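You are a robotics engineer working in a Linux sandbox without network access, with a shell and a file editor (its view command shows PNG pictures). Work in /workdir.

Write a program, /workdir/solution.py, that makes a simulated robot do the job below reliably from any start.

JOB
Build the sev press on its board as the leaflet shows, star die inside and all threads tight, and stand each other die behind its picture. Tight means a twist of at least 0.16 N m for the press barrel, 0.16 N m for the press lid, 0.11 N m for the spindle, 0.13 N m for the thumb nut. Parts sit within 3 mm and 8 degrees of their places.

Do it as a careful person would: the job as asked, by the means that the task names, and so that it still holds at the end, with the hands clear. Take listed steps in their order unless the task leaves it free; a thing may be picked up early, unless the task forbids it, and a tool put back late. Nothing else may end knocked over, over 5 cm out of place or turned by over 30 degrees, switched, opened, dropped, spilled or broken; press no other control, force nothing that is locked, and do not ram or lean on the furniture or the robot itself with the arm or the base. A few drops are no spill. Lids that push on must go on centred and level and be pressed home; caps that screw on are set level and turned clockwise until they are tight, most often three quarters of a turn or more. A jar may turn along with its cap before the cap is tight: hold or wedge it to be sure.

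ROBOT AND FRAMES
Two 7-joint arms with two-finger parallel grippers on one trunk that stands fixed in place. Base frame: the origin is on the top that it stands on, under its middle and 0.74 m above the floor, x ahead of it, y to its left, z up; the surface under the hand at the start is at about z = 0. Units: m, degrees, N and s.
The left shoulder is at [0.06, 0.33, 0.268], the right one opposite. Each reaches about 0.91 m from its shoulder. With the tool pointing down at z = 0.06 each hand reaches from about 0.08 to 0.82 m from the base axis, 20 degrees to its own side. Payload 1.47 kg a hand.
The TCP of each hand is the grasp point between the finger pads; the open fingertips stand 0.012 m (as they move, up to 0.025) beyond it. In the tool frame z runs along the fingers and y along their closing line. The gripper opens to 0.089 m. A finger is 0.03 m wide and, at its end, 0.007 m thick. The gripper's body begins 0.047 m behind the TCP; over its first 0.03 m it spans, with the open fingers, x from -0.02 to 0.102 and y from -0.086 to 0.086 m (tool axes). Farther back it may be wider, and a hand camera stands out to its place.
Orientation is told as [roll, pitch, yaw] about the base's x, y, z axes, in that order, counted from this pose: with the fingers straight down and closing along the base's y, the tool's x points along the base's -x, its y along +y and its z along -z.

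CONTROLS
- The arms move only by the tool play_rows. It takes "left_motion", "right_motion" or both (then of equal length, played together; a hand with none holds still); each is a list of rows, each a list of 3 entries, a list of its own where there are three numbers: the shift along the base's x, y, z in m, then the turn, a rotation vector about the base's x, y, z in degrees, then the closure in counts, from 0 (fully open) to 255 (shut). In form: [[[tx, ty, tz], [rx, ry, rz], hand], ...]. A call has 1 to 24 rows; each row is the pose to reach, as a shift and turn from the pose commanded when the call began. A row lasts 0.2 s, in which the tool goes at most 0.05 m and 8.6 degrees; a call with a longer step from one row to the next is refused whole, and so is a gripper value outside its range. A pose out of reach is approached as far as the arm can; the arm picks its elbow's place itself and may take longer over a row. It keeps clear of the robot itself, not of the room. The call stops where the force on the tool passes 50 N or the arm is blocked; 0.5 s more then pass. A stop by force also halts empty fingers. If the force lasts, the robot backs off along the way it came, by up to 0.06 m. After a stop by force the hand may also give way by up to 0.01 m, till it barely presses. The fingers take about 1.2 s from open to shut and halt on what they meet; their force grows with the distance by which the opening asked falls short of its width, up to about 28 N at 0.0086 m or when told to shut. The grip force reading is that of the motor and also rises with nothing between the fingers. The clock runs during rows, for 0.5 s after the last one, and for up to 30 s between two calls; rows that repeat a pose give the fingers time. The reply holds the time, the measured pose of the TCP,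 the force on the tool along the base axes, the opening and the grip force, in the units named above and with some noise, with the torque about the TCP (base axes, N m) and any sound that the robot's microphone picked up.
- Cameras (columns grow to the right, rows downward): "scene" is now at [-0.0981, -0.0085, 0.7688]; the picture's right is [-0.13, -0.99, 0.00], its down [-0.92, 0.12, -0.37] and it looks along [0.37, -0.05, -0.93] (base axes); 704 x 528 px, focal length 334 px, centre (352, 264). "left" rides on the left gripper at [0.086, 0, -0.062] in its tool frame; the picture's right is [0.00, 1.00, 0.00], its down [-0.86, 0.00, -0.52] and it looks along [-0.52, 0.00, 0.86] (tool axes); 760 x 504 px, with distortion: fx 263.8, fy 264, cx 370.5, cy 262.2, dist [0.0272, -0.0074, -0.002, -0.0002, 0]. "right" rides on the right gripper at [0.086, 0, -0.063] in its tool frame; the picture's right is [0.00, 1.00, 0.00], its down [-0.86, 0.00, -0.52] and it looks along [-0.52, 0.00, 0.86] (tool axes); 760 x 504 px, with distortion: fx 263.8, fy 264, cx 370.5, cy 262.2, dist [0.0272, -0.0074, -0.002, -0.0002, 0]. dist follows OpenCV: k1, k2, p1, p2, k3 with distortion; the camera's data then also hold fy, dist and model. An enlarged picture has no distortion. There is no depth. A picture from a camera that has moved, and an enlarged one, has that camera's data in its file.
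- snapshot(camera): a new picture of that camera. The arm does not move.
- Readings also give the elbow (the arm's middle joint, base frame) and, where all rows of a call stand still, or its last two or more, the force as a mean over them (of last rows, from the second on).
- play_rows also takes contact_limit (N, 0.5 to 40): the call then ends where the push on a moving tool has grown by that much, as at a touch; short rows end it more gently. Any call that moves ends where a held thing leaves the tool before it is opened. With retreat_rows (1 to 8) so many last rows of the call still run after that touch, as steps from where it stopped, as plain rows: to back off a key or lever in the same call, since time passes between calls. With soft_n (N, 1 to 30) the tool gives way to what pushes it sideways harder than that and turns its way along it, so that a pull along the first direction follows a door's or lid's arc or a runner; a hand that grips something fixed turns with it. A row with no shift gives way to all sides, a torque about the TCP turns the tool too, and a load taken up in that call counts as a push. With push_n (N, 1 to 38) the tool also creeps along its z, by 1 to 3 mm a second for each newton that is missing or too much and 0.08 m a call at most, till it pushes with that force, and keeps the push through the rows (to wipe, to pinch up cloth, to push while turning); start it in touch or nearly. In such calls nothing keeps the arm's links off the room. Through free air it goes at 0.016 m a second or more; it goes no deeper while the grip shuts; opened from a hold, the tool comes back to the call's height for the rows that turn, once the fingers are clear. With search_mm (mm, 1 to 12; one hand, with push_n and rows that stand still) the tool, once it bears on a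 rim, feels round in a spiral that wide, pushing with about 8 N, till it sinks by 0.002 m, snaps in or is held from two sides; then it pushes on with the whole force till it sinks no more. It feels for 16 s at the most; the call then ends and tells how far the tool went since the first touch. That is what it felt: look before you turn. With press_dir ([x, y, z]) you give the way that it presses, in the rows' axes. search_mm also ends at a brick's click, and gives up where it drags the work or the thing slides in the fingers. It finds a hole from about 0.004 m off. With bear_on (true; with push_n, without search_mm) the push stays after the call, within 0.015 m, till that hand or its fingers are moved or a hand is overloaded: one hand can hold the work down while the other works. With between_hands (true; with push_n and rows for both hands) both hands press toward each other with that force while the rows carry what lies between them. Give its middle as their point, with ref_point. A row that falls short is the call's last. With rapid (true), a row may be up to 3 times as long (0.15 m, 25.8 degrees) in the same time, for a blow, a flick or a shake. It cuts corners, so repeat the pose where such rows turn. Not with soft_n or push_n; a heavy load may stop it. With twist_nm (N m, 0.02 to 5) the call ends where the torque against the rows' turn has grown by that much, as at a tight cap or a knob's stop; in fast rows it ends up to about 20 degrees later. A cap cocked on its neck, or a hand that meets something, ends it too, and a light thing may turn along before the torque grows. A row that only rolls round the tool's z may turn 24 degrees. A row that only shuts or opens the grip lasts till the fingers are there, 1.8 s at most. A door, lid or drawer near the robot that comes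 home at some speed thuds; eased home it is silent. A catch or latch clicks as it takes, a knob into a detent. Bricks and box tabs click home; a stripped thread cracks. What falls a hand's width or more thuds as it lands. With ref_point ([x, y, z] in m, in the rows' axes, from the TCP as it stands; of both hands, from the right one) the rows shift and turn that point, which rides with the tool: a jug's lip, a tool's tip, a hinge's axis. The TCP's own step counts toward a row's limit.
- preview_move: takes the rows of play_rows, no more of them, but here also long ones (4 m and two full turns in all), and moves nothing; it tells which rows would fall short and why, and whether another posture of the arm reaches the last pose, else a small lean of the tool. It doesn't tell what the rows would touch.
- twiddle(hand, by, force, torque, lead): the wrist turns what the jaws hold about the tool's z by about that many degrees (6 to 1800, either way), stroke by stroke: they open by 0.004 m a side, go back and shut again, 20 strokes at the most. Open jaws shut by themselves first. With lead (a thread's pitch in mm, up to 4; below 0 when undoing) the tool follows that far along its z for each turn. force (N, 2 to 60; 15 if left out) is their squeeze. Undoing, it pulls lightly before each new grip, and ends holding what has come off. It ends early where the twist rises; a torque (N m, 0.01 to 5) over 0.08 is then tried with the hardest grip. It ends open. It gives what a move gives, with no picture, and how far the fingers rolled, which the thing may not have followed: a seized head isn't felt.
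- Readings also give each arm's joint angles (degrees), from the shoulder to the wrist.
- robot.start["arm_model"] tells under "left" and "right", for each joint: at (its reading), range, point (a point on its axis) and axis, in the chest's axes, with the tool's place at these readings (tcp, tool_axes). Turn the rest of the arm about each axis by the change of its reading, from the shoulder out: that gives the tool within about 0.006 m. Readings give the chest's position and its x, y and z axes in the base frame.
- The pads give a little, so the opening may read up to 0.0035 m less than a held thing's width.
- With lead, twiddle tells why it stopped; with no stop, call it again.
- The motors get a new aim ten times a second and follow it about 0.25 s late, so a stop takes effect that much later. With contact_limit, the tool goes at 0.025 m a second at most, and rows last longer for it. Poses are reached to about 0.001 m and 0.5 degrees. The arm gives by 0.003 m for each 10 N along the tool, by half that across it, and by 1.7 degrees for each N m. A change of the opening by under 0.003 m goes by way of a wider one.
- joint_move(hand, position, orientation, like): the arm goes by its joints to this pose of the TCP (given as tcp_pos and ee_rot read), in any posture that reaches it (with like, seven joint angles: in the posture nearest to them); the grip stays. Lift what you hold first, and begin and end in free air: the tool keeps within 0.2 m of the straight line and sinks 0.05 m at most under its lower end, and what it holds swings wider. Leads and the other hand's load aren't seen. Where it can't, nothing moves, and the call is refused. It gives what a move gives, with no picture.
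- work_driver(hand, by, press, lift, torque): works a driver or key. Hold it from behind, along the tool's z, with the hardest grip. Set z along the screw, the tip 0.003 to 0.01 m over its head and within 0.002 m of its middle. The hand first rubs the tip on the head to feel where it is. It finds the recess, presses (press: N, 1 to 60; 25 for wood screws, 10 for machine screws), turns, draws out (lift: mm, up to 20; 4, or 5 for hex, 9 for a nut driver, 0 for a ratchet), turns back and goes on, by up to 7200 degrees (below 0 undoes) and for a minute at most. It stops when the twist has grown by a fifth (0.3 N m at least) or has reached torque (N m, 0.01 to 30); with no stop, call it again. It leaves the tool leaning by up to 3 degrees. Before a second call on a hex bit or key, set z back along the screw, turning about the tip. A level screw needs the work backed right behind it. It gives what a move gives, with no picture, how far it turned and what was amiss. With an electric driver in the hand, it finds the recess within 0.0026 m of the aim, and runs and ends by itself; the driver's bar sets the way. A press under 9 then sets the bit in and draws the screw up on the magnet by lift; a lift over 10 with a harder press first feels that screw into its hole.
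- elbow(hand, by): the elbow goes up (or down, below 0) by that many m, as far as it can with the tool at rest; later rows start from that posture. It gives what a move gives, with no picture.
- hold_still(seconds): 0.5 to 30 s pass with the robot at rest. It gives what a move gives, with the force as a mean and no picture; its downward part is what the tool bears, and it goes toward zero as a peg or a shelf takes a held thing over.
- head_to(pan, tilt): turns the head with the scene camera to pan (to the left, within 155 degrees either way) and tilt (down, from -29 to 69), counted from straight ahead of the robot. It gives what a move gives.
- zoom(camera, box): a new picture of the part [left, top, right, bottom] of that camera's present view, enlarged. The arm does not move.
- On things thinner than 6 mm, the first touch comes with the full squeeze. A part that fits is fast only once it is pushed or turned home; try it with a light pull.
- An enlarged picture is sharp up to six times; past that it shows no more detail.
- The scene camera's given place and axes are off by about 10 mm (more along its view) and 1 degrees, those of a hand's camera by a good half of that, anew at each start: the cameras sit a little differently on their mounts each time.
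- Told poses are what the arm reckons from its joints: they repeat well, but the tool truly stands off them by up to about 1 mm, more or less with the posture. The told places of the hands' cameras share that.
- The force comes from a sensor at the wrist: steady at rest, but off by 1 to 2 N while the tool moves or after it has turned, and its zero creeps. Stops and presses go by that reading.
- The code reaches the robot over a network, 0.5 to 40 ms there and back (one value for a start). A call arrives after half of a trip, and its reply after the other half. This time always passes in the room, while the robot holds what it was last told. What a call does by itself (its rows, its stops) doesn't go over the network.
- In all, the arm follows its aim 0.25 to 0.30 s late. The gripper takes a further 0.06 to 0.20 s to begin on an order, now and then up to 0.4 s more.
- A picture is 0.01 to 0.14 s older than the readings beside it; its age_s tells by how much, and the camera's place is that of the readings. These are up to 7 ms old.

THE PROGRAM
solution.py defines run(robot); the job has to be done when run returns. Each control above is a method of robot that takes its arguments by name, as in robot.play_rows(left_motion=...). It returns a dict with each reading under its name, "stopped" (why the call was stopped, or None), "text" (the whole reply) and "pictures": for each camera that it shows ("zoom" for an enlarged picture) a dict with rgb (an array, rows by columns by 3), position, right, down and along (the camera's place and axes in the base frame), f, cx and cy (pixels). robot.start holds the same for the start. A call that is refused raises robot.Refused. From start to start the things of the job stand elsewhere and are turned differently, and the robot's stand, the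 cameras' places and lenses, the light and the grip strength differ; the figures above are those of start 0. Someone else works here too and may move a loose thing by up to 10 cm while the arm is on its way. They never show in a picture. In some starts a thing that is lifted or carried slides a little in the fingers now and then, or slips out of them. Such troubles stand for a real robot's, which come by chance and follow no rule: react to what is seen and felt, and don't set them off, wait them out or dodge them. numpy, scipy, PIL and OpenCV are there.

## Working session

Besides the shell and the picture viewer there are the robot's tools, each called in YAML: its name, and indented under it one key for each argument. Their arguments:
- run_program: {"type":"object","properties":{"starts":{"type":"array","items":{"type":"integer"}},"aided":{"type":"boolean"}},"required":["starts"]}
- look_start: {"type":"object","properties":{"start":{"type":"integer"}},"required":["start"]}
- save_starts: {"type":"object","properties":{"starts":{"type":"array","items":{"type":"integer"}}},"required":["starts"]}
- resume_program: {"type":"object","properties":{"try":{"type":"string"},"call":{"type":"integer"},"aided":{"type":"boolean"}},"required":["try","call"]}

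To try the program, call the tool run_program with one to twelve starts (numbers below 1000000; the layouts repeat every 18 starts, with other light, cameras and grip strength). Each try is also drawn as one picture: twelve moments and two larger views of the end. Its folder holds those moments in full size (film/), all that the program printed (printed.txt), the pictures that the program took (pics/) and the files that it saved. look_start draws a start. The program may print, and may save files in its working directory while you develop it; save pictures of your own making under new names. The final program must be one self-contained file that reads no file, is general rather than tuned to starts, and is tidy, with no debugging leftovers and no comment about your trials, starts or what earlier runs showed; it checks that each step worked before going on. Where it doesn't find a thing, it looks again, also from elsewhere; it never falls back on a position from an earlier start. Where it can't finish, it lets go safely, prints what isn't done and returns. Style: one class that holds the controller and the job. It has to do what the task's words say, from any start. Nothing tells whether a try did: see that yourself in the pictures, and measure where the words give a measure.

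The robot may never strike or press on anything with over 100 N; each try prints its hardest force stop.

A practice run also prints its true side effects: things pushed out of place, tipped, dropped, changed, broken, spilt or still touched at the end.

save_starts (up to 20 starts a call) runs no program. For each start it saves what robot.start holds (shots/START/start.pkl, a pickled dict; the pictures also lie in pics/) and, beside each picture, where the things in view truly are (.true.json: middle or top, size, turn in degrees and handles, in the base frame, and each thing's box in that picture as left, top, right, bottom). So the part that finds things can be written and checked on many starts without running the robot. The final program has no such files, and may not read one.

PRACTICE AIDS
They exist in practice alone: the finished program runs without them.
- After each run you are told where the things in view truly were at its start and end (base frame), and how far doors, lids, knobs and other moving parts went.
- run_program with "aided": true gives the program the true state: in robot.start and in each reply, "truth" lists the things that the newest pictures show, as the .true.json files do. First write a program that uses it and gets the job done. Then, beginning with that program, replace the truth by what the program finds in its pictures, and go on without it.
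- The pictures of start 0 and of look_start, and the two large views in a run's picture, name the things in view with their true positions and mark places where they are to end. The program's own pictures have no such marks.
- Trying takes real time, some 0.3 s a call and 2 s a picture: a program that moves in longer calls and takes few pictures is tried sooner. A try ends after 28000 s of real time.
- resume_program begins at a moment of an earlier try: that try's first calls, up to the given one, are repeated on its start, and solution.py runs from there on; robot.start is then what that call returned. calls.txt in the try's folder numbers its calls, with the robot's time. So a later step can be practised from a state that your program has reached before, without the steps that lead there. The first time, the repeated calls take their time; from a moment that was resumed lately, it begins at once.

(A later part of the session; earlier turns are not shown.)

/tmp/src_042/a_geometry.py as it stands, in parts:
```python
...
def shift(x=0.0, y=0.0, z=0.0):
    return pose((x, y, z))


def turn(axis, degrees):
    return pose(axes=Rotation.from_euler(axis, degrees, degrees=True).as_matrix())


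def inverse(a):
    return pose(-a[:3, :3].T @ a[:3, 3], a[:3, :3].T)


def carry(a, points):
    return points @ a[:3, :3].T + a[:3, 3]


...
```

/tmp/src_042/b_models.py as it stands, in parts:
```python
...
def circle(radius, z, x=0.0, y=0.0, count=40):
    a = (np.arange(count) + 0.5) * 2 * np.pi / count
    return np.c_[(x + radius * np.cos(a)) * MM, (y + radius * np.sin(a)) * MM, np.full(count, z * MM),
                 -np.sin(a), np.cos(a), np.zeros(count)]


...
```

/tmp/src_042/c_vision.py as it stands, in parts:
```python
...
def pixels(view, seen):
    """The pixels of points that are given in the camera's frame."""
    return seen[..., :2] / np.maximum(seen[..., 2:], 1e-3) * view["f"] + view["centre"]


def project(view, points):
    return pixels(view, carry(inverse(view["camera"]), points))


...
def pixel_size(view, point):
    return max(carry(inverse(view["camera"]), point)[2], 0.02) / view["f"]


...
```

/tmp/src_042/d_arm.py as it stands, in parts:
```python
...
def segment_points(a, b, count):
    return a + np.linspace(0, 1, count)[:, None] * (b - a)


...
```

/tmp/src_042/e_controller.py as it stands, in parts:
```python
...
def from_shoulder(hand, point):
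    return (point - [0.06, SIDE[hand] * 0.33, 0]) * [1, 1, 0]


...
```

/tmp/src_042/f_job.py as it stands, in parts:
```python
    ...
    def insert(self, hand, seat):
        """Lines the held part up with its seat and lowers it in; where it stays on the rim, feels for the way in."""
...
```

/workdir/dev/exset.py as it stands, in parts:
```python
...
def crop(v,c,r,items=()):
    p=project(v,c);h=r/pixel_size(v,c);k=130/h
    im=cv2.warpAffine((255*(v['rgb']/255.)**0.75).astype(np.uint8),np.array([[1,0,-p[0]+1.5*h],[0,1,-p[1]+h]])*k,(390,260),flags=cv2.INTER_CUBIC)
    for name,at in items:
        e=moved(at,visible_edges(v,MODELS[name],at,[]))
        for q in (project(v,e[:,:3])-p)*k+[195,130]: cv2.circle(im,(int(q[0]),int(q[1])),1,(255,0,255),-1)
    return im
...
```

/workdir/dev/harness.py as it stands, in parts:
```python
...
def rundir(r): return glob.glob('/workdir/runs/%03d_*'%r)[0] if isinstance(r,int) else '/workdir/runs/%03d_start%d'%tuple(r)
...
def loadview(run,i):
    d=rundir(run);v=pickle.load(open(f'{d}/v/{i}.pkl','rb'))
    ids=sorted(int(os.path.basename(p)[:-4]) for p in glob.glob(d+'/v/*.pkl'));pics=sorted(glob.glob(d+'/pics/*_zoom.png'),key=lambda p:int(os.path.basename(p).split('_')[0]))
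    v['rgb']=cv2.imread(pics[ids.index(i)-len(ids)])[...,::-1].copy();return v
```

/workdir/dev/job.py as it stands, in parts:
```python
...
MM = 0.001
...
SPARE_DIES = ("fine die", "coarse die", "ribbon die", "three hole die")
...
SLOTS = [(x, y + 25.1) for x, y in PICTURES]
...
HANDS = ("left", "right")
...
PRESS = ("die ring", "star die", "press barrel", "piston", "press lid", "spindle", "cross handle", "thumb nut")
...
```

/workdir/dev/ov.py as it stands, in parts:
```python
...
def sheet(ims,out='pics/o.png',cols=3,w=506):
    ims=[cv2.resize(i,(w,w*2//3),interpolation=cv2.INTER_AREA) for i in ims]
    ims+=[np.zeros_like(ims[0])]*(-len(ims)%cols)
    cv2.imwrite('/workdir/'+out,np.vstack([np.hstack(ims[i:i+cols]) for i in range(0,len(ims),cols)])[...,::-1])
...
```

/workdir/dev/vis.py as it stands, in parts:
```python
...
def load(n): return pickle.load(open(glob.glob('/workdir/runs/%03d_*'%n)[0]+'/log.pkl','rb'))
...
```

```bash
cd /workdir; n=$(grep -n 'level_star' runs/042_start67/out.txt | head -1 | cut -d: -f1); m=$(grep -n 'level_star' runs/042_start67/out.txt | sed -n 2p | cut -d: -f1); sed -n "$((n-3)),$((m))p" runs/042_start67/out.txt | cut -c1-230 | sed 's/ q\[[^]]*\]//' | head -90
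```

```text
   < examine [0.7991 (301.1 -29.8 29.0 y74.8 t23.0,10.8) [ 0.3035 -0.0279  0.0185]]
FOUND star die err [-0.9 -0.8  0. ] tilt 26 true 26 z29 
CHECKPOINT 368 found real 1049
  > level_star
   > take die ring [right]
    > seize die ring [right]
     > hover die ring [right]
  #369 t557.7 play_ r2  p[306.6, -28.3, 145.0] r[0.6, -0.2, -29.6] F[-0.66, -0.04, 0.36] Tz-0.04 w73.6/0.1
  #371 t562.3 play_ r20  p[304.7, -27.6, 139.9] r[0.2, 0.0, -154.6] F[0.54, 0.26, -0.3] Tz0.0 w73.6/0.2
     < hover [right (0.0 0.0 29.8 y-0.0 t0.1,0.0)]
     = measure v372 die ring (303.2 -28.3 16.4 y25.1 t0.1,0.0) -> [(303.8 -28.2 15.9 y24.4 t0.1,0.0) 0.8367]
  #373 t564.5 play_ r7  p[304.9, -27.7, 61.1] r[0.3, -0.2, -155.1] F[0.53, 0.25, -0.27] Tz0.01 w73.6/0.1
     = measure v374 die ring (303.8 -28.2 15.9 y24.4 t0.1,0.0) -> [(303.8 -28.2 15.7 y24.4 t0.1,0.0) 0.8684]
  #375 t566.0 play_ r4  p[304.9, -28.4, 56.1] r[-0.1, 0.2, -155.9] F[0.26, 0.13, 0.04] Tz-0.01 w73.6/0.1
     > close_in right die ring (0.0 0.0 29.8 y-0.0 t0.1,0.0) 59
  #376 t567.8 play_ r6 {'contact_limit': 6} p[305.0, -28.1, 45.8] r[0.3, -0.1, -155.5] F[0.14, 0.28, 0.16] Tz0.01 w73.6/0.1
  #377 t569.6 play_ r2  p[304.9, -28.0, 46.0] r[0.2, -0.1, -155.4] F[-0.02, 0.14, 0.31] Tz0.0 w59.2/27.3
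    < seize [right (0.0 0.0 29.8 y-0.0 t0.1,0.0)]
    = measure v378 die ring (303.8 -28.2 15.7 y24.4 t0.1,0.0) -> [(303.4 -28.7 15.6 y24.4 t0.1,0.0) 0.8649]
    > lift_off right die ring (-0.2 0.3 30.2 y0.2 t-0.1,0.2)
  #379 t571.9 play_ r8  p[304.9, -27.9, 75.5] r[0.2, -0.1, -155.4] F[-0.12, -0.01, -1.28] Tz0.02 w59.2/27.4
     = measure v380 die ring (303.9 -28.6 45.3 y24.3 t0.1,0.0) -> [(303.9 -28.6 45.3 y24.4 t0.0,-0.0) 0.5906]
    TRUTH die ring (303.8 -28.6 45.2 y24.4 t0.0,-0.0) {'centre': [0.305, -0.028, 0.056], 'yaw': -35.0, 'tilt': 0, 'foot_top_z': [0.046, 0.066]}
   < take right
    TRUTH die ring (303.8 -28.6 45.2 y24.4 t0.0,-0.0) {'centre': [0.305, -0.028, 0.056], 'yaw': -35.0, 'tilt': 0, 'foot_top_z': [0.046, 0.066]}
  #382 t577.7 play_ r24  p[305.0, -428.3, 103.2] r[0.2, -0.1, 38.3] F[-0.9, -0.2, -1.5] Tz-0.02 w59.2/27.7
  #383 t578.7 play_ r2  p[305.0, -428.1, 103.2] r[0.2, -0.1, 38.4] F[-0.81, -0.21, -1.45] Tz-0.03 w59.2/27.4
   = measure v384 parts holder (343.6 -423.4 0.0 y-82.1 t-0.1,0.2) -> [(343.0 -423.9 0.7 y-82.1 t-0.1,0.2) 0.8209]
  #385 t583.4 play_ r24 {'contact_limit': 4} p[302.2, -432.0, 53.8] r[0.2, -0.2, 38.4] F[-0.3, 0.1, 0.5] Tz0.0 w59.2/27.7 stopped in row 20 (right hand): the force on the tool changed by as much a
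  #386 t587.1 play_ r16  p[301.7, -431.3, 93.7] r[0.2, -0.1, 38.4] F[-0.15, 0.17, -1.19] Tz0.0 w59.2/27.3
   > install right
    > bring right
  #387 preview right hand would fall short: row 5, 6, 7 (row 5: the arm would meet the robot's body; short by 0.033 m and 99.0 degrees; another p
  #389 t593.2 play_ r24  p[303.2, -26.6, 101.4] r[0.3, -0.1, -154.7] F[1.0, 0.5, -1.4] Tz0.03 w59.2/27.4
  #390 t594.5 play_ r4  p[303.4, -27.1, 79.5] r[0.3, -0.2, -154.8] F[0.93, 0.43, -1.55] Tz0.03 w59.2/27.7
     = measure v391 board (297.6 -93.0 0.4 y-94.9 t0.1,0.0) -> [(297.2 -93.1 0.1 y-95.3 t0.1,0.0) 0.9808]
    < bring (-65.0 0.0 16.0 y120.0 t-0.0,-0.0)
    TRUTH die ring (302.3 -27.9 49.3 y25.0 t0.1,0.1) {'centre': [0.303, -0.027, 0.06], 'yaw': -35.0, 'tilt': 0, 'foot_top_z': [0.049, 0.07]}
    > insert right (-65.0 0.0 16.0 y120.0 t-0.0,-0.0)
     = measure v392 die ring (302.3 -28.0 49.4 y25.0 t0.1,0.1) -> [(302.3 -27.9 49.5 y25.0 t0.3,0.2) 0.58]
  #393 t596.8 play_ r6 {'contact_limit': 5} p[304.3, -27.8, 66.8] r[0.3, -0.2, -154.8] F[0.32, 0.1, -1.72] Tz0.01 w59.2/26.9
     = measure v394 die ring (302.9 -28.5 36.5 y25.0 t0.1,0.1) -> [(302.8 -28.6 36.5 y25.0 t0.3,0.2) 0.5775]
     = measure v395 board (297.2 -93.1 0.1 y-95.3 t0.1,0.0) -> [(296.9 -93.0 -0.2 y-95.3 t0.1,0.0) 0.9799]
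  #396 t598.7 play_ r5 {'contact_limit': 5} p[304.6, -27.8, 56.4] r[0.3, -0.2, -155.3] F[-0.31, -0.27, -1.48] Tz0.01 w59.2/27.6
  #397 t601.0 play_ r10 {'contact_limit': 4} p[304.6, -27.4, 45.9] r[0.2, 0.2, -155.2] F[0.08, -1.17, 4.09] Tz0.0 w59.2/26.8 stopped in row 9 (right hand): the force on the tool changed by as much as 
     > is_in right (-65.0 0.0 16.0 y120.0 t-0.0,-0.0)
     < is_in True
    height -0.1
  #398 t602.3 play_ r2  p[304.6, -27.4, 45.9] r[0.2, 0.2, -155.2] F[0.03, 0.34, -0.06] Tz-0.01 w67.6/0.0
  #399 t604.3 play_ r7  p[304.7, -27.2, 90.9] r[0.2, 0.2, -155.2] F[-0.01, 0.08, 0.16] Tz-0.01 w67.6/0.0
    = measure v400 board (296.9 -93.0 -0.2 y-95.3 t0.1,0.0) -> [(297.5 -93.1 -0.4 y-95.3 t0.1,0.0) 0.9477]
    > sits right die ring
     = measure v401 die ring (303.5 -28.4 15.6 y24.7 t0.1,0.0) -> [(304.0 -28.0 15.5 y24.5 t0.1,0.0) 0.8471]
    < sits True
  > hunt star die
   > examine star die [ 0.3035 -0.0284  0.0201] 0.05044
  #402 t606.0 play_ r2  p[304.6, -27.2, 90.8] r[0.2, 0.2, -155.2] F[0.23, 0.15, -0.01] Tz-0.01 w79.7/0.0
  #404 t609.2 play_ r13  p[305.0, -28.2, 140.5] r[0.0, 0.0, -120.1] F[-0.16, 0.33, -0.22] Tz-0.01 w79.7/0.1
  #407 t613.0 play_ r15  p[305.2, -28.2, 140.2] r[-0.1, -0.1, 149.8] F[0.21, -0.09, 0.23] Tz-0.01 w79.7/0.0
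  #409 preview right hand would fall short: row 4 (row 4: the arm would meet the robot's body; short by 0.0 m and 39.0 degrees; another posture o
  #410 preview right hand would fall short: row 4 (row 4: the arm would meet the robot's body; short by 0.0 m and 9.0 degrees; another posture of
  #412 t616.9 play_ r15  p[305.0, -28.3, 140.8] r[0.0, -0.1, 60.0] F[-0.39, -0.1, 0.1] Tz-0.03 w79.7/0.0
   < examine [0.7591 (300.3 -29.4 27.7 y12.2 t20.2,8.0) [ 0.3039 -0.0285  0.0179]]
FOUND star die err [-1.7 -0.4 -1.3] tilt 22 true 26 z29 
CHECKPOINT 413 found real 1174
  > level_star
```

```bash
cd /workdir; cat > /tmp/p1.py <<'E'
import sys;sys.path.insert(0,'/workdir/dev')
from harness import *
import glob
d=rundir((42,66))
# views after the star was taken, which show the parts holder
for k in sorted(int(os.path.basename(p)[:-4]) for p in glob.glob(d+'/v/*.pkl')):
    v=pickle.load(open(f'{d}/v/{k}.pkl','rb'))
    if 'spindle' in v['things'] and 'press lid' in v['things'] and v['things']['press lid'][2,3]>0.05 and v['name']!='scene':
        p=carry(v['things']['parts holder'],np.array([0,-0.04,0.024]));s=carry(inverse(v['camera']),p)
        px=pixels(v,s)
        if 30<px[0]<730 and 30<px[1]<480 and s[2]>0: print(k,px,s[2]/v['f']*1000)
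E
OMP_NUM_THREADS=1 python3 /tmp/p1.py; cat dev/exset.py | head -40; grep -n "def crop\|def sheet" -A14 dev/*.py | head -60
```

```text
468 [376.3831 402.0645] 0.3569217856398004
470 [382.6301 415.3735] 0.32554276363348583
474 [377.9445 368.2366] 0.3749572165140716
506 [627.5515  50.0892] 0.20839205343840597
627 [723.5557 432.2813] 0.9744996888083768
import sys,re;sys.path.insert(0,'/workdir/dev')
from ov import *
from why import R
def cases(runs=(30,)):
    out=[]
    for d in sorted(p for r in runs for p in glob.glob('/workdir/runs/%03d_*'%r)):
        run=(int(d.split('/')[-1][:3]),int(d.split('start')[-1]));ids=sorted(int(os.path.basename(p)[:-4]) for p in glob.glob(d+'/v/*.pkl'));last=0
        for l in open(d+'/out.txt'):
            m=re.match(r' *#(\d+)',l)
            if m: last=int(m[1])
            m=re.match(r' *> examine ([a-z ]+) \[(.*)\] ?(\S*)',l)
            if m: name,pt,first,rad=m[1],np.array(m[2].split(),float),last+1,float(m[3] or MODELS[m[1]]['radius']+0.03)
            m=re.match(r' *< examine \[(\S+) (None|\(.*\))',l)
            if m:
                vs=[i for i in ids if first<i<=last+1][-3:]
                if len(vs)<2: continue
                t=pickle.load(open(f'{d}/v/{vs[-1]}.pkl','rb'))['truth'][name];c=np.array(t['centre']);here=np.linalg.norm((c-pt)[:2])<rad-0.01
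                if any(o['run']==run and o['name']==name and np.linalg.norm(o['point']-pt)<0.012 and np.linalg.norm(o['centre']-c)<0.001 for o in out): continue
                out.append(dict(run=run,name=name,point=pt,radius=rad,ids=vs,centre=c,tilt=t['tilt'],yaw=t['yaw'],here=here,merit=float(m[1]),at=None if m[2]=='None' else parse(m[2]),tag='%d/%d %s %d'%(*run,name,vs[0])))
    return out
def crop(v,c,r,items=()):
    p=project(v,c);h=r/pixel_size(v,c);k=130/h
    im=cv2.warpAffine((255*(v['rgb']/255.)**0.75).astype(np.uint8),np.array([[1,0,-p[0]+1.5*h],[0,1,-p[1]+h]])*k,(390,260),flags=cv2.INTER_CUBIC)
    for name,at in items:
        e=moved(at,visible_edges(v,MODELS[name],at,[]))
        for q in (project(v,e[:,:3])-p)*k+[195,130]: cv2.circle(im,(int(q[0]),int(q[1])),1,(255,0,255),-1)
    return im
if __name__=='__main__':
    ims=[]
    for c in cases(eval(sys.argv[1])):
        if any(a in c['tag'] for a in sys.argv[2:]):
            for i in c['ids']:
                im=crop(loadview(c['run'],i),c['centre'] if c['here'] else c['point'],MODELS[c['name']]['radius']+0.006);cv2.putText(im,c['tag'],(3,15),0,0.5,(255,255,0),1);ims.append(im)
        elif len(sys.argv)==2: print(c['tag'],c['here'],c['merit'],c['tilt'],end='; ')
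    if ims: sheet(ims,cols=3,w=390)
dev/dropset.py:13:def crop(v,c,r):
dev/dropset.py-14-    p=project(v,c);h=r/pixel_size(v,c)
dev/dropset.py-15-    M=np.array([[1,0,-p[0]+1.5*h],[0,1,-p[1]+h]])*(100/h)
dev/dropset.py-16-    return cv2.warpAffine((255*(v['rgb']/255.)**0.8).astype(np.uint8),M,(300,200),flags=cv2.INTER_CUBIC)
dev/dropset.py-17-if __name__=='__main__':
dev/dropset.py-18-    ims=[]
dev/dropset.py-19-    for c in cases():
dev/dropset.py-20-        if c['tilt']>5 and inside(v:=loadview(c['run'],c['ids'][0]),project(v,c['centre'])):
dev/dropset.py-21-            im=crop(v,c['centre'],MODELS[c['name']]['radius']+0.015);cv2.putText(im,'%d %s %d'%(c['run'][1],c['name'],c['tilt']),(3,15),0,0.5,(255,255,0),1);ims.append(im)
dev/dropset.py-22-    sheet(ims,cols=6,w=276)
--
dev/exset.py:21:def crop(v,c,r,items=()):
dev/exset.py-22-    p=project(v,c);h=r/pixel_size(v,c);k=130/h
dev/exset.py-23-    im=cv2.warpAffine((255*(v['rgb']/255.)**0.75).astype(np.uint8),np.array([[1,0,-p[0]+1.5*h],[0,1,-p[1]+h]])*k,(390,260),flags=cv2.INTER_CUBIC)
dev/exset.py-24-    for name,at in items:
dev/exset.py-25-        e=moved(at,visible_edges(v,MODELS[name],at,[]))
dev/exset.py-26-        for q in (project(v,e[:,:3])-p)*k+[195,130]: cv2.circle(im,(int(q[0]),int(q[1])),1,(255,0,255),-1)
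dev/exset.py-27-    return im
dev/exset.py-28-if __name__=='__main__':
dev/exset.py-29-    ims=[]
dev/exset.py-30-    for c in cases(eval(sys.argv[1])):
dev/exset.py-31-        if any(a in c['tag'] for a in sys.argv[2:]):
dev/exset.py-32-            for i in c['ids']:
dev/exset.py-33-                im=crop(loadview(c['run'],i),c['centre'] if c['here'] else c['point'],MODELS[c['name']]['radius']+0.006);cv2.putText(im,c['tag'],(3,15),0,0.5,(255,255,0),1);ims.append(im)
dev/exset.py-34-        elif len(sys.argv)==2: print(c['tag'],c['here'],c['merit'],c['tilt'],end='; ')
dev/exset.py-35-    if ims: sheet(ims,cols=3,w=390)
--
dev/ov.py:19:def sheet(ims,out='pics/o.png',cols=3,w=506):
dev/ov.py-20-    ims=[cv2.resize(i,(w,w*2//3),interpolation=cv2.INTER_AREA) for i in ims]
dev/ov.py-21-    ims+=[np.zeros_like(ims[0])]*(-len(ims)%cols)
dev/ov.py-22-    cv2.imwrite('/workdir/'+out,np.vstack([np.hstack(ims[i:i+cols]) for i in range(0,len(ims),cols)])[...,::-1])
dev/ov.py-23-def parse(t):
dev/ov.py-24-    x,y,z,yaw,tx,ty=map(float,re.findall(r'-?[\d.]+',t))
dev/ov.py-25-    return shift(x*MM,y*MM,z*MM)@turn('y',tx)@turn('x',-ty)@turn('z',yaw)
dev/ov.py-26-def results(run):
dev/ov.py-27-    R={}
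dev/ov.py-28-    for l in open(rundir(run)+'/out.txt'):
dev/ov.py-29-        m=re.search(r'= measure v(\d+) ([a-z ]+) \(.*-> \[(\(.*?\))',l)
dev/ov.py-30-        if m: R.setdefault(int(m[1]),{})[m[2]]=parse(m[3])
dev/ov.py-31-    return R
dev/ov.py-32-if __name__=='__main__':
dev/ov.py-33-    run=eval(sys.argv[1]);R=results(run)
```

```bash
cd /workdir; cat > /tmp/p1.py <<'E'
import sys;sys.path.insert(0,'/workdir/dev')
from exset import *
ims=[]
for k in (468,470,474):
    v=loadview((42,66),k);at=v['things']['parts holder']@shift(y=-0.04);c=carry(at,np.array([0,0,0.02]))
    im=crop(v,c,0.03);p=project(v,c);kk=130/(0.03/pixel_size(v,c))
    for r,col in((15,(255,0,255)),(18,(0,255,255))):
        for q in (project(v,carry(at,circle(r,24)[:,:3]))-p)*kk+[195,130]: cv2.circle(im,(int(q[0]),int(q[1])),1,col,-1)
    ims.append(im)
sheet(ims,cols=3,w=500)
E
OMP_NUM_THREADS=1 python3 /tmp/p1.py; for r in 042_start74 038_start39; do grep -A32 'level_star' runs/$r/out.txt | grep -A3 'parts holder' | cut -c1-200; done; grep -A3 '= measure.*parts holder' runs/042_start67/out.txt | grep "contact_limit': 4" | cut -c1-170
```

```text
   = measure v319 parts holder (300.1 -365.5 0.0 y-93.6 t0.1,-0.1) -> [(301.5 -367.8 0.7 y-92.9 t0.1,-0.1) 0.8571]
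  #320 t515.3 play_ r24 {'contact_limit': 4} p[263.4, -362.9, 48.6] r[0.2, 0.2, 26.7] F[0.1, 0.4, 0.3] Tz0.0 w58.7/27.9 q[-6, -34, -6, 181, -6, 34, 148] stopped in row 21 (right hand): the force on th
  #321 t519.0 play_ r16  p[262.9, -362.4, 89.1] r[0.3, 0.2, 26.7] F[-0.21, 0.19, -1.83] Tz-0.01 w58.7/27.6 q[-4, -46, -7, 178, -6, 48, 148]
   > install right
  #385 t583.4 play_ r24 {'contact_limit': 4} p[302.2, -432.0, 53.8] r[0.2, -0.2, 38.4] F[-0.3, 0.1, 0.5] Tz0.0 w59.2/27.7 q[-52, -22, 36, 169, 26, 32, 101] stopped in row
  #430 t650.5 play_ r24 {'contact_limit': 4} p[302.3, -431.6, 61.6] r[-0.2, 0.3, 38.2] F[0.2, 0.5, -0.4] Tz0.01 w58.8/27.8 q[-51, -25, 35, 169, 25, 34, 102] stopped in ro
  #474 t715.4 play_ r24 {'contact_limit': 4} p[301.2, -431.6, 60.0] r[-0.7, 0.6, 38.4] F[0.0, -0.1, 0.2] Tz0.01 w58.8/27.6 q[-51, -25, 36, 170, 25, 33, 102] stopped in ro
  #517 t781.4 play_ r24 {'contact_limit': 4} p[301.5, -432.6, 57.1] r[-0.1, 0.5, 38.3] F[-0.2, 0.3, -0.1] Tz-0.01 w58.8/27.9 q[-51, -23, 35, 169, 24, 33, 102] stopped in 
  #560 t847.5 play_ r24 {'contact_limit': 4} p[302.1, -432.3, 54.4] r[-0.4, 0.3, 38.4] F[-0.1, 0.6, 0.0] Tz0.02 w58.8/27.5 q[-52, -23, 36, 169, 25, 32, 102] stopped in ro
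  #605 t913.0 play_ r24 {'contact_limit': 4} p[302.1, -432.3, 54.1] r[0.3, -0.2, 37.9] F[-0.6, 0.6, 0.6] Tz0.01 w59.2/27.8 q[-50, -22, 33, 169, 24, 32, 103] stopped in ro
  #650 t994.8 play_ r24 {'contact_limit': 4} p[300.3, -433.9, 53.9] r[0.1, 0.2, 38.3] F[-0.2, 0.8, 0.6] Tz0.02 w59.2/28.1 q[-50, -22, 33, 170, 23, 32, 103] stopped in rowgrep: runs/038_start39/out.txt: No such file or directory
```

View /workdir/pics/o.png

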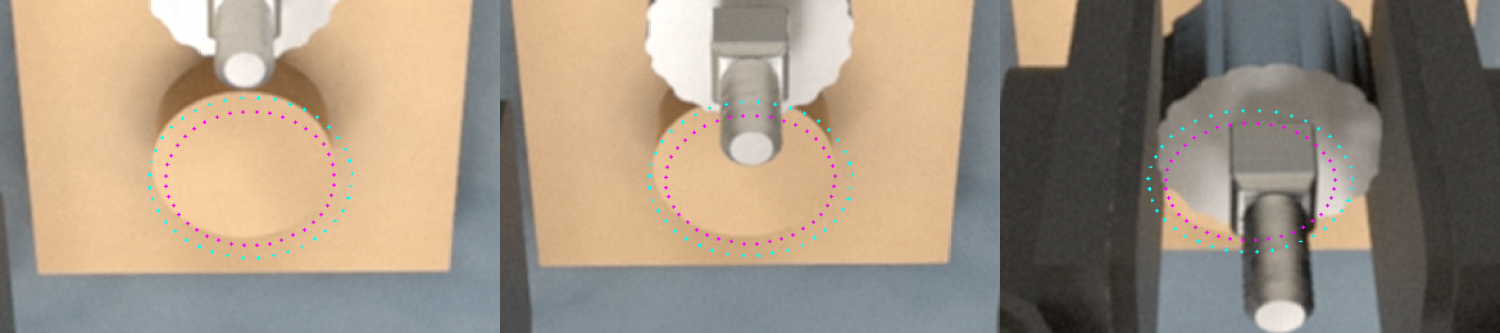

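```bash
cd /workdir; n=$(grep -n 'CHECKPOINT 247' runs/042_start77/out.txt | head -1 | cut -d: -f1); sed -n "$((n-26)),$((n+14))p" runs/042_start77/out.txt | cut -c1-250; grep -B16 'CHECKPOINT.*prepared' runs/042_start77/out.txt | cut -c1-70 | head -10; cat dev/cp.py
```

```text
  #234 t379.7 play_ r2  p[475.2, -247.0, 22.9] r[-0.1, 0.0, -179.9] F[-1.11, -0.39, 3.21] Tz-0.01 w50.8/28.0 q[-9, 15, 19, 139, -10, 28, 19]
   > lift_off right coarse die (0.0 0.0 20.0 y-90.0 t0.0,0.0)
  #235 t381.9 play_ r8  p[474.4, -247.4, 51.3] r[-0.1, 0.0, -179.9] F[0.07, 0.1, -0.5] Tz0.0 w50.8/28.0 q[-10, 10, 21, 139, -7, 32, 16]
    = measure v236 coarse die (473.6 -247.3 31.2 y90.2 t0.0,-0.1) -> [(472.5 -247.6 29.5 y90.2 t0.4,-0.0) 0.9146]
    SLID coarse die [-1.1  0.3  1.7 -0.  -0.4 -0. ]
    TRUTH coarse die (472.5 -247.6 29.5 y90.1 t0.4,-0.1) {'centre': [0.473, -0.247, 0.03], 'yaw': 102.0, 'tilt': 90, 'foot_top_z': [0.028, 0.031]}
  < pick_up right
  > hand_over right
  #238 t387.4 play_ r24  p[451.7, 19.2, 199.9] r[-4.1, -89.1, 93.9] F[-0.83, 0.08, -0.04] Tz-0.19 w50.8/27.5 q[-10, 19, 28, 134, 100, 74, 27]
   = measure v239 coarse die (450.7 41.0 200.6 y-0.2 t-0.2,-89.4) -> [(450.7 41.7 201.0 y-0.1 t-0.1,-89.3) 0.9268]
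  #240 t388.9 play_ r4  p[451.5, 18.4, 198.9] r[39.7, -89.8, 50.1] F[-0.99, 0.05, -0.27] Tz-0.17 w50.8/27.1 q[-10, 20, 28, 134, 100, 74, 26]
   > hover coarse die [left]
  #241 t392.0 play_ l2  p[340.0, 460.3, 349.5] r[0.2, -0.1, -155.0] F[-4.19, 0.18, 3.11] Tz0.0 w20.1/0.1 q[-24, -33, 0, 127, 0, 86, 0]
  #243 t395.9 play_ l17  p[449.8, 41.7, 280.3] r[-0.2, 0.0, 179.9] F[-4.01, -0.09, 3.03] Tz-0.01 w20.1/0.0 q[-3, 2, 40, 107, -1, 72, 38]
   < hover [left (0.0 0.0 24.5 y-0.0 t0.0,90.0)]
   > close_in left coarse die (0.0 0.0 24.5 y-0.0 t0.0,90.0) 3
  #244 t399.5 play_ l15 {'contact_limit': 6} p[450.4, 40.6, 224.7] r[0.2, -0.2, 179.9] F[-0.05, -0.18, 0.15] Tz0.0 w20.1/0.0 q[-2, 4, 40, 114, -3, 63, 38]
  #245 t401.1 play_ l2  p[450.4, 40.4, 224.6] r[0.2, -0.2, 179.9] F[-0.19, -0.63, 0.22] Tz-0.01 w3.2/25.1 q[-2, 4, 40, 114, -3, 63, 39]
  #246 t402.7 play_ r2  p[451.5, 18.7, 198.9] r[33.5, -89.8, 56.3] F[-0.9, 0.1, 0.02] Tz-0.15 w66.5/0.1 q[-10, 20, 28, 134, 100, 74, 26]
  #247 t405.5 play_ r11  p[451.1, -111.7, 198.2] r[28.5, -89.8, 61.4] F[-1.11, -0.14, 0.17] Tz-0.15 w66.5/0.0 q[-22, 17, 18, 137, 84, 87, 28]
  < hand_over left
 < fetch left
 > install left
  > bring left
TROUBLE coarse die RuntimeError("can't reach the place of the coarse die")

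CHECKPOINT 247 trouble real 697
    TRUTH coarse die (449.9 40.2 200.0 y-0.1 t-0.1,-89.8) {'centre': [0.451, 0.04, 0.2], 'yaw': 0.0, 'tilt': 12, 'foot_top_z': [0.17, 0.23]}
PRINT Going on without the coarse die: can't reach the place of the coarse die.
> let_go
  #250 t407.4 play_ r2  p[451.0, -111.6, 198.2] r[30.0, -89.8, 59.8] F[-0.81, 0.06, 0.11] Tz-0.15 w77.5/0.1 q[-22, 17, 18, 137, 84, 87, 28]
  #251 t409.0 play_ r5  p[451.2, -171.6, 198.4] r[28.5, -89.8, 61.4] F[-1.05, -0.34, 0.24] Tz-0.14 w77.5/0.1 q[-26, 18, 13, 135, 76, 93, 28]
  #252 t411.1 play_ l8 {'contact_limit': 6} p[450.5, 40.3, 254.4] r[0.2, -0.2, 179.9] F[-0.02, 0.23, -0.54] Tz0.0 w3.2/24.5 q[-2, 3, 40, 110, -2, 68, 38]
 > set_down left
  #254 t413.6 play_ r5  p[451.1, -171.4, 350.7] r[24.7, -89.6, 65.2] F[-1.0, -0.1, 0.1] Tz-0.17 w77.5/0.0 q[-27, -4, 12, 134, 81, 102, 49]
  #255 t415.9 joint r  p[340.0, -460.5, 349.9] r[0.0, 0.0, 154.9] F[-0.1, -0.1, -0.2] Tz0.0 w77.5/0.1 q[-25, -33, 0, 127, 0, 86, 0]
  #257 t420.1 play_ l18  p[440.0, 201.6, 76.1] r[45.0, 4.9, 168.0] F[-0.16, 0.78, -1.48] Tz0.05 w3.2/25.3 q[-13, 11, 12, 138, 55, 55, -58]
  #258 t423.1 play_ l12 {'contact_limit': 3} p[440.7, 200.6, 36.0] r[45.1, 5.0, 168.0] F[0.27, -0.74, 1.16] Tz0.0 w3.2/25.0 q[-13, 18, 12, 137, 58, 51, -63]
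  #259 t424.8 play_ l2  p[440.7, 200.5, 35.1] r[45.1, 5.0, 168.0] F[0.18, -0.08, -0.05] Tz-0.02 w14.8/0.2 q[-13, 18, 12, 137, 58, 51, -63]
  #260 t427.6 play_ l11  p[446.3, 250.1, 85.0] r[45.1, 5.0, 168.0] F[0.4, -0.22, -0.06] Tz-0.09 w14.8/0.0 q[-17, 11, 8, 136, 50, 60, -59]
> fit ribbon die
    board (364.5 -197.0 0.1 y-96.5 t0.0,-0.0) ([0.365, -0.197, 0.012],
    leaflet (661.0 -270.0 0.7 y-96.3 t0.0,0.1) ([0.646, -0.267, 0.133]
    thumb nut (221.2 -13.3 0.0 y-0.1 t-0.1,0.0) ([0.22, -0.014, 0.01],
    press lid (323.6 152.9 0.0 y-8.2 t-0.0,-0.1) ([0.323, 0.153, 0.014
    cross handle (465.1 45.3 0.0 y160.4 t0.0,-0.1) ([0.464, 0.046, 0.0
    die ring (138.5 147.5 0.0 y66.8 t-0.0,-0.0) ([0.137, 0.146, 0.01],
    parts holder (473.1 -570.2 0.0 y-90.8 t-0.2,0.2) ([0.475, -0.57, 0
    piston (233.2 -120.5 0.0 y7.6 t-0.1,-0.0) ([0.233, -0.121, 0.037],
    die holder (354.2 -436.1 1.2 y12.5 t-0.1,0.2) ([0.354, -0.436, 0.0
    press barrel (96.7 14.9 -0.0 y-11.9 t-0.4,-0.1) ([0.097, 0.016, 0.
import sys;sys.path.insert(0,'/workdir/dev')
from fake import *
def state(run,n,cls=F):
    s=cls(R(run[1]%18));d=pickle.load(open(rundir(run)+'/cp_%d.pkl'%n,'rb'));s.table=np.array([[-.15,-.7],[.75,.6]]);s.__dict__.update(d);return s
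```

```bash
cd /workdir; cat dev/fake.py; cat > /tmp/p2.py <<'E'
import sys;sys.path.insert(0,'/workdir/dev')
from harness import *
import json
for n in range(18):
    T={t['name']:t for p in glob.glob(f'/workdir/shots/{n}/pics/*.true.json') for t in (lambda j:j if isinstance(j,list) else j['things'])(json.load(open(p)))}
    b=T['press board'];B=shift(*b['centre'][:2])@turn('z',b['yaw'])
    pr=carry(B,np.array([-0.065,0,0]));sl=carry(B,np.array([(x*MM,y*MM,0) for x,y in SLOTS]))
    print(n,np.round(pr[:2],2),[round(np.linalg.norm(from_shoulder(h,pr)),2) for h in HANDS],[(np.linalg.norm(from_shoulder(h,sl),axis=1).min().round(2),np.linalg.norm(from_shoulder(h,sl),axis=1).max().round(2)) for h in HANDS])
E
OMP_NUM_THREADS=1 python3 /tmp/p2.py | sed 's/np.float64//g'
```

```text
"""kinematic dry run of the recovery planners on random fallen poses"""
import sys;sys.path.insert(0,'/workdir/dev')
from why import *
import multiprocessing as mp,warnings;warnings.simplefilter('ignore')
class F(SevPress):
    def setq(s,h,q):
        t=arm_chain(s.arms[h],q)[0];s.readings[h+'_joint angles']=list(q);s.readings[h+'_tcp_pos']=t[:3,3];s.readings[h+'_ee_rot']=Rotation.from_matrix((t@turn('y',180))[:3,:3]).as_euler('xyz',degrees=True);s.aim[h]=t
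    def play(s,h,poses,**o):
        q=s.angles(h)
        for p in poses[::2]+poses[-1:]:
            q=arm_solve(s.arms[h],p,q)
            if q is None: raise LookupError('short')
        s.setq(h,q);s.aim[h]=poses[-1]
        s.readings[h+'_grip_width']=s.width[h] if s.closure[h]==SHUT else 0.0893*(1-s.closure[h]/SHUT)
    def swing(s,h,q): s.setq(h,q)
    def in_reach(s,h,w): return s.follow(h,s.angles(h),w) is not None
    def locate(s,*a): return True
    def check_hold(s,h): pass
def lying(s,name,rng,kind):
    sh=MODELS[name];home=s.things.pop(name)
    R={'side':turn('y',{'piston':103,'spindle':84}.get(name,90)),'inv':turn('x',180),'flat':np.eye(4),'edge':turn('x',90),'lean':turn('y',25)}[kind]
    if name=='die ring' and kind=='side': R=turn('x',90)
    for _ in range(300):
        at=turn('z',rng.uniform(0,360))@R@pose(-sh['middle']);at=pose(np.r_[home[:2,3]+rng.uniform(-.08,.08,2),-carry(at,sh['skin'])[:,2].min()])@at
        if distance(s.solids(),carry(at,sh['skin'])).min()>0.003: return at
        if name in SPARE_DIES and rng.uniform()<.3:
            at=shift(z=.0181)@at
            if distance(s.solids(),carry(at,sh['skin'])).min()>0 and distance(s.solids(),at[:3,3])<0.002: return at
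CASES=[('thumb nut','side'),('thumb nut','inv'),('die ring','side'),('die ring','inv'),('press lid','side'),('press lid','inv'),('press barrel','side'),('piston','side'),('spindle','side'),('cross handle','edge'),('star die','flat'),('fine die','flat'),('ribbon die','flat')]
def lean(t): return '%d/%d'%(np.degrees(np.arctan2(t[2,0],-t[2,2])),np.degrees(np.arcsin(t[2,1])))
def one(a):
    k,(name,kind)=a;rng=np.random.default_rng(k);order=list(SPARE_DIES+PRESS)
    m=mk(k,order[:order.index(name)]);s=F(R(k));s.things=m.things;s.slots=m.slots;s.built=m.built;s.table=np.array([[-.15,-.75],[.78,.7]])
    for h in HANDS: s.setq(h,s.parking(h)[1])
    s.things[name]=at=lying(s,name,rng,kind);t0=time.time()
    out='%2d %-12s %-4s r%3d gap%3d '%(k,name,kind,min(np.linalg.norm(from_shoulder(h,at[:3,3])) for h in HANDS)*1000,1000*distance(s.solids([name]),carry(at,MODELS[name]['skin'])).min())
    try:
        h=s.pick_up(name)
        if h is None:
            w=s.way_out(name);s.drag(name);return out+'DRAG %s %.0fs'%((w*1000).round(),time.time()-t0)
        w=s.held[h][1];c=carry(w,HOLDS[name][0].spot[:3,3])*1000;way=s.outlook(name,w,s.width[h]*1000)[1]
        out+='%s w%.0f lean %s x%.0f d%.1f %s %.0fs '%(h[0],s.width[h]*1000,lean(s.aim[h]),c[0],finger_tip(s.width[h])*1000-c[2],way,time.time()-t0)
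        if way=='pass': g=s.hand_over(h);out+='-> %s %s'%(ps(s.aim[g]),s.angles(h).round())
        elif way=='lay':
            s.set_down(h);p=s.aim[h]@shift(z=.07)@w;out+='-> lean %s tilt %.0f drop %.0f'%(lean(s.aim[h]),angle_between(p[:3,2],UP),1+1000*carry(p,MODELS[name]['skin'])[:,2].min())
    except (RuntimeError,LookupError) as e: out+='FAIL '+str(e)
    return out+' %.0fs'%(time.time()-t0)
if __name__=='__main__':
    jobs=[(k,c) for c in CASES for k in eval(sys.argv[1]) if len(sys.argv)<4 or any(a in ' '.join(c) for a in sys.argv[3:])]
    with mp.Pool(2) as p: rs=p.map(one,jobs,1)
    for r in rs:
        if sys.argv[2]=='all' or 'FAIL' in r or 'DRAG' in r: print(r)
    print(len(rs),'cases; longest',max(int(r.split()[-1][:-1]) for r in rs))
0 [ 0.19 -0.03] [(0.38), (0.33)] [((0.47), (0.55)), ((0.18), (0.27))]
1 [0.3  0.13] [(0.32), (0.52)] [((0.36), (0.45)), ((0.37), (0.45))]
2 [0.34 0.07] [(0.38), (0.49)] [((0.4), (0.49)), ((0.33), (0.41))]
3 [ 0.35 -0.06] [(0.49), (0.4)] [((0.55), (0.64)), ((0.29), (0.37))]
4 [0.31 0.13] [(0.32), (0.53)] [((0.37), (0.45)), ((0.38), (0.46))]
5 [ 0.37 -0.13] [(0.56), (0.37)] [((0.62), (0.71)), ((0.28), (0.36))]
6 [0.22 0.03] [(0.34), (0.4)] [((0.41), (0.49)), ((0.25), (0.34))]
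7 [0.33 0.04] [(0.4), (0.46)] [((0.44), (0.52)), ((0.3), (0.39))]
8 [ 0.35 -0.09] [(0.51), (0.38)] [((0.36), (0.44)), ((0.4), (0.49))]
9 [0.34 0.14] [(0.34), (0.54)] [((0.39), (0.47)), ((0.4), (0.49))]
10 [ 0.26 -0.02] [(0.41), (0.37)] [((0.48), (0.57)), ((0.24), (0.33))]
11 [0.31 0.14] [(0.32), (0.54)] [((0.36), (0.45)), ((0.39), (0.48))]
12 [0.34 0.04] [(0.4), (0.46)] [((0.46), (0.55)), ((0.34), (0.42))]
13 [ 0.3  -0.03] [(0.43), (0.39)] [((0.5), (0.58)), ((0.26), (0.35))]
14 [ 0.26 -0.07] [(0.45), (0.33)] [((0.45), (0.53)), ((0.39), (0.47))]
15 [0.33 0.17] [(0.31), (0.57)] [((0.35), (0.44)), ((0.42), (0.51))]
16 [ 0.31 -0.05] [(0.46), (0.37)] [((0.54), (0.62)), ((0.29), (0.37))]
17 [0.24 0.08] [(0.3), (0.45)] [((0.37), (0.46)), ((0.3), (0.39))]
```

```bash
cd /workdir; cat > /tmp/p2.py <<'E'
import sys;sys.path.insert(0,'/workdir/dev')
from harness import *
import json,re
used={}
for p in glob.glob('/workdir/runs/0[2-4]*/out.txt'):
    n=int(p.split('start')[-1].split('/')[0])%18;name=None;seen=set()
    for l in open(p):
        m=re.match(r' *> hover ([a-z ]+?)( \[.*)?$',l.strip('\n'))
        if m: name=m[1]
        m=re.match(r' *< hover \[(left|right)',l)
        if m and name and name not in seen: used.setdefault((n,name),[]).append(m[1][0]);seen.add(name)
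for n in range(18):
    T={t['name']:t for p in glob.glob(f'/workdir/shots/{n}/pics/*.true.json') for t in (lambda j:j if isinstance(j,list) else j['things'])(json.load(open(p)))}
    for name in SPARE_DIES+PRESS:
        if name not in T: continue
        c=np.array(T[name]['centre'])*[1,1,0]
        d={h:np.linalg.norm(segment_points(c,c-from_shoulder(h,c),30)-[0.0,0,0],axis=1).min() for h in HANDS}
        if min(d.values())<0.11: print(n,name,c[:2].round(3),[(h[0],int(1000*np.linalg.norm(from_shoulder(h,c))),int(1000*d[h])) for h in HANDS],''.join(used.get((n,name),'')))
E
OMP_NUM_THREADS=1 python3 /tmp/p2.py | sed 's/np.float64//g'
```

```text
0 press lid [0.037 0.183] [('l', 148, 186), ('r', 513, 45)] lll
1 press barrel [0.143 0.224] [('l', 134, 265), ('r', 560, 108)] lllll
5 press barrel [0.097 0.016] [('l', 316, 98), ('r', 347, 94)] rrrrrr
8 die ring [0.12  0.198] [('l', 144, 231), ('r', 531, 97)] ll
10 piston [ 0.122 -0.079] [('l', 413, 108), ('r', 258, 145)] ll
17 die ring [0.002 0.126] [('l', 212, 126), ('r', 459, 18)] rrr
```

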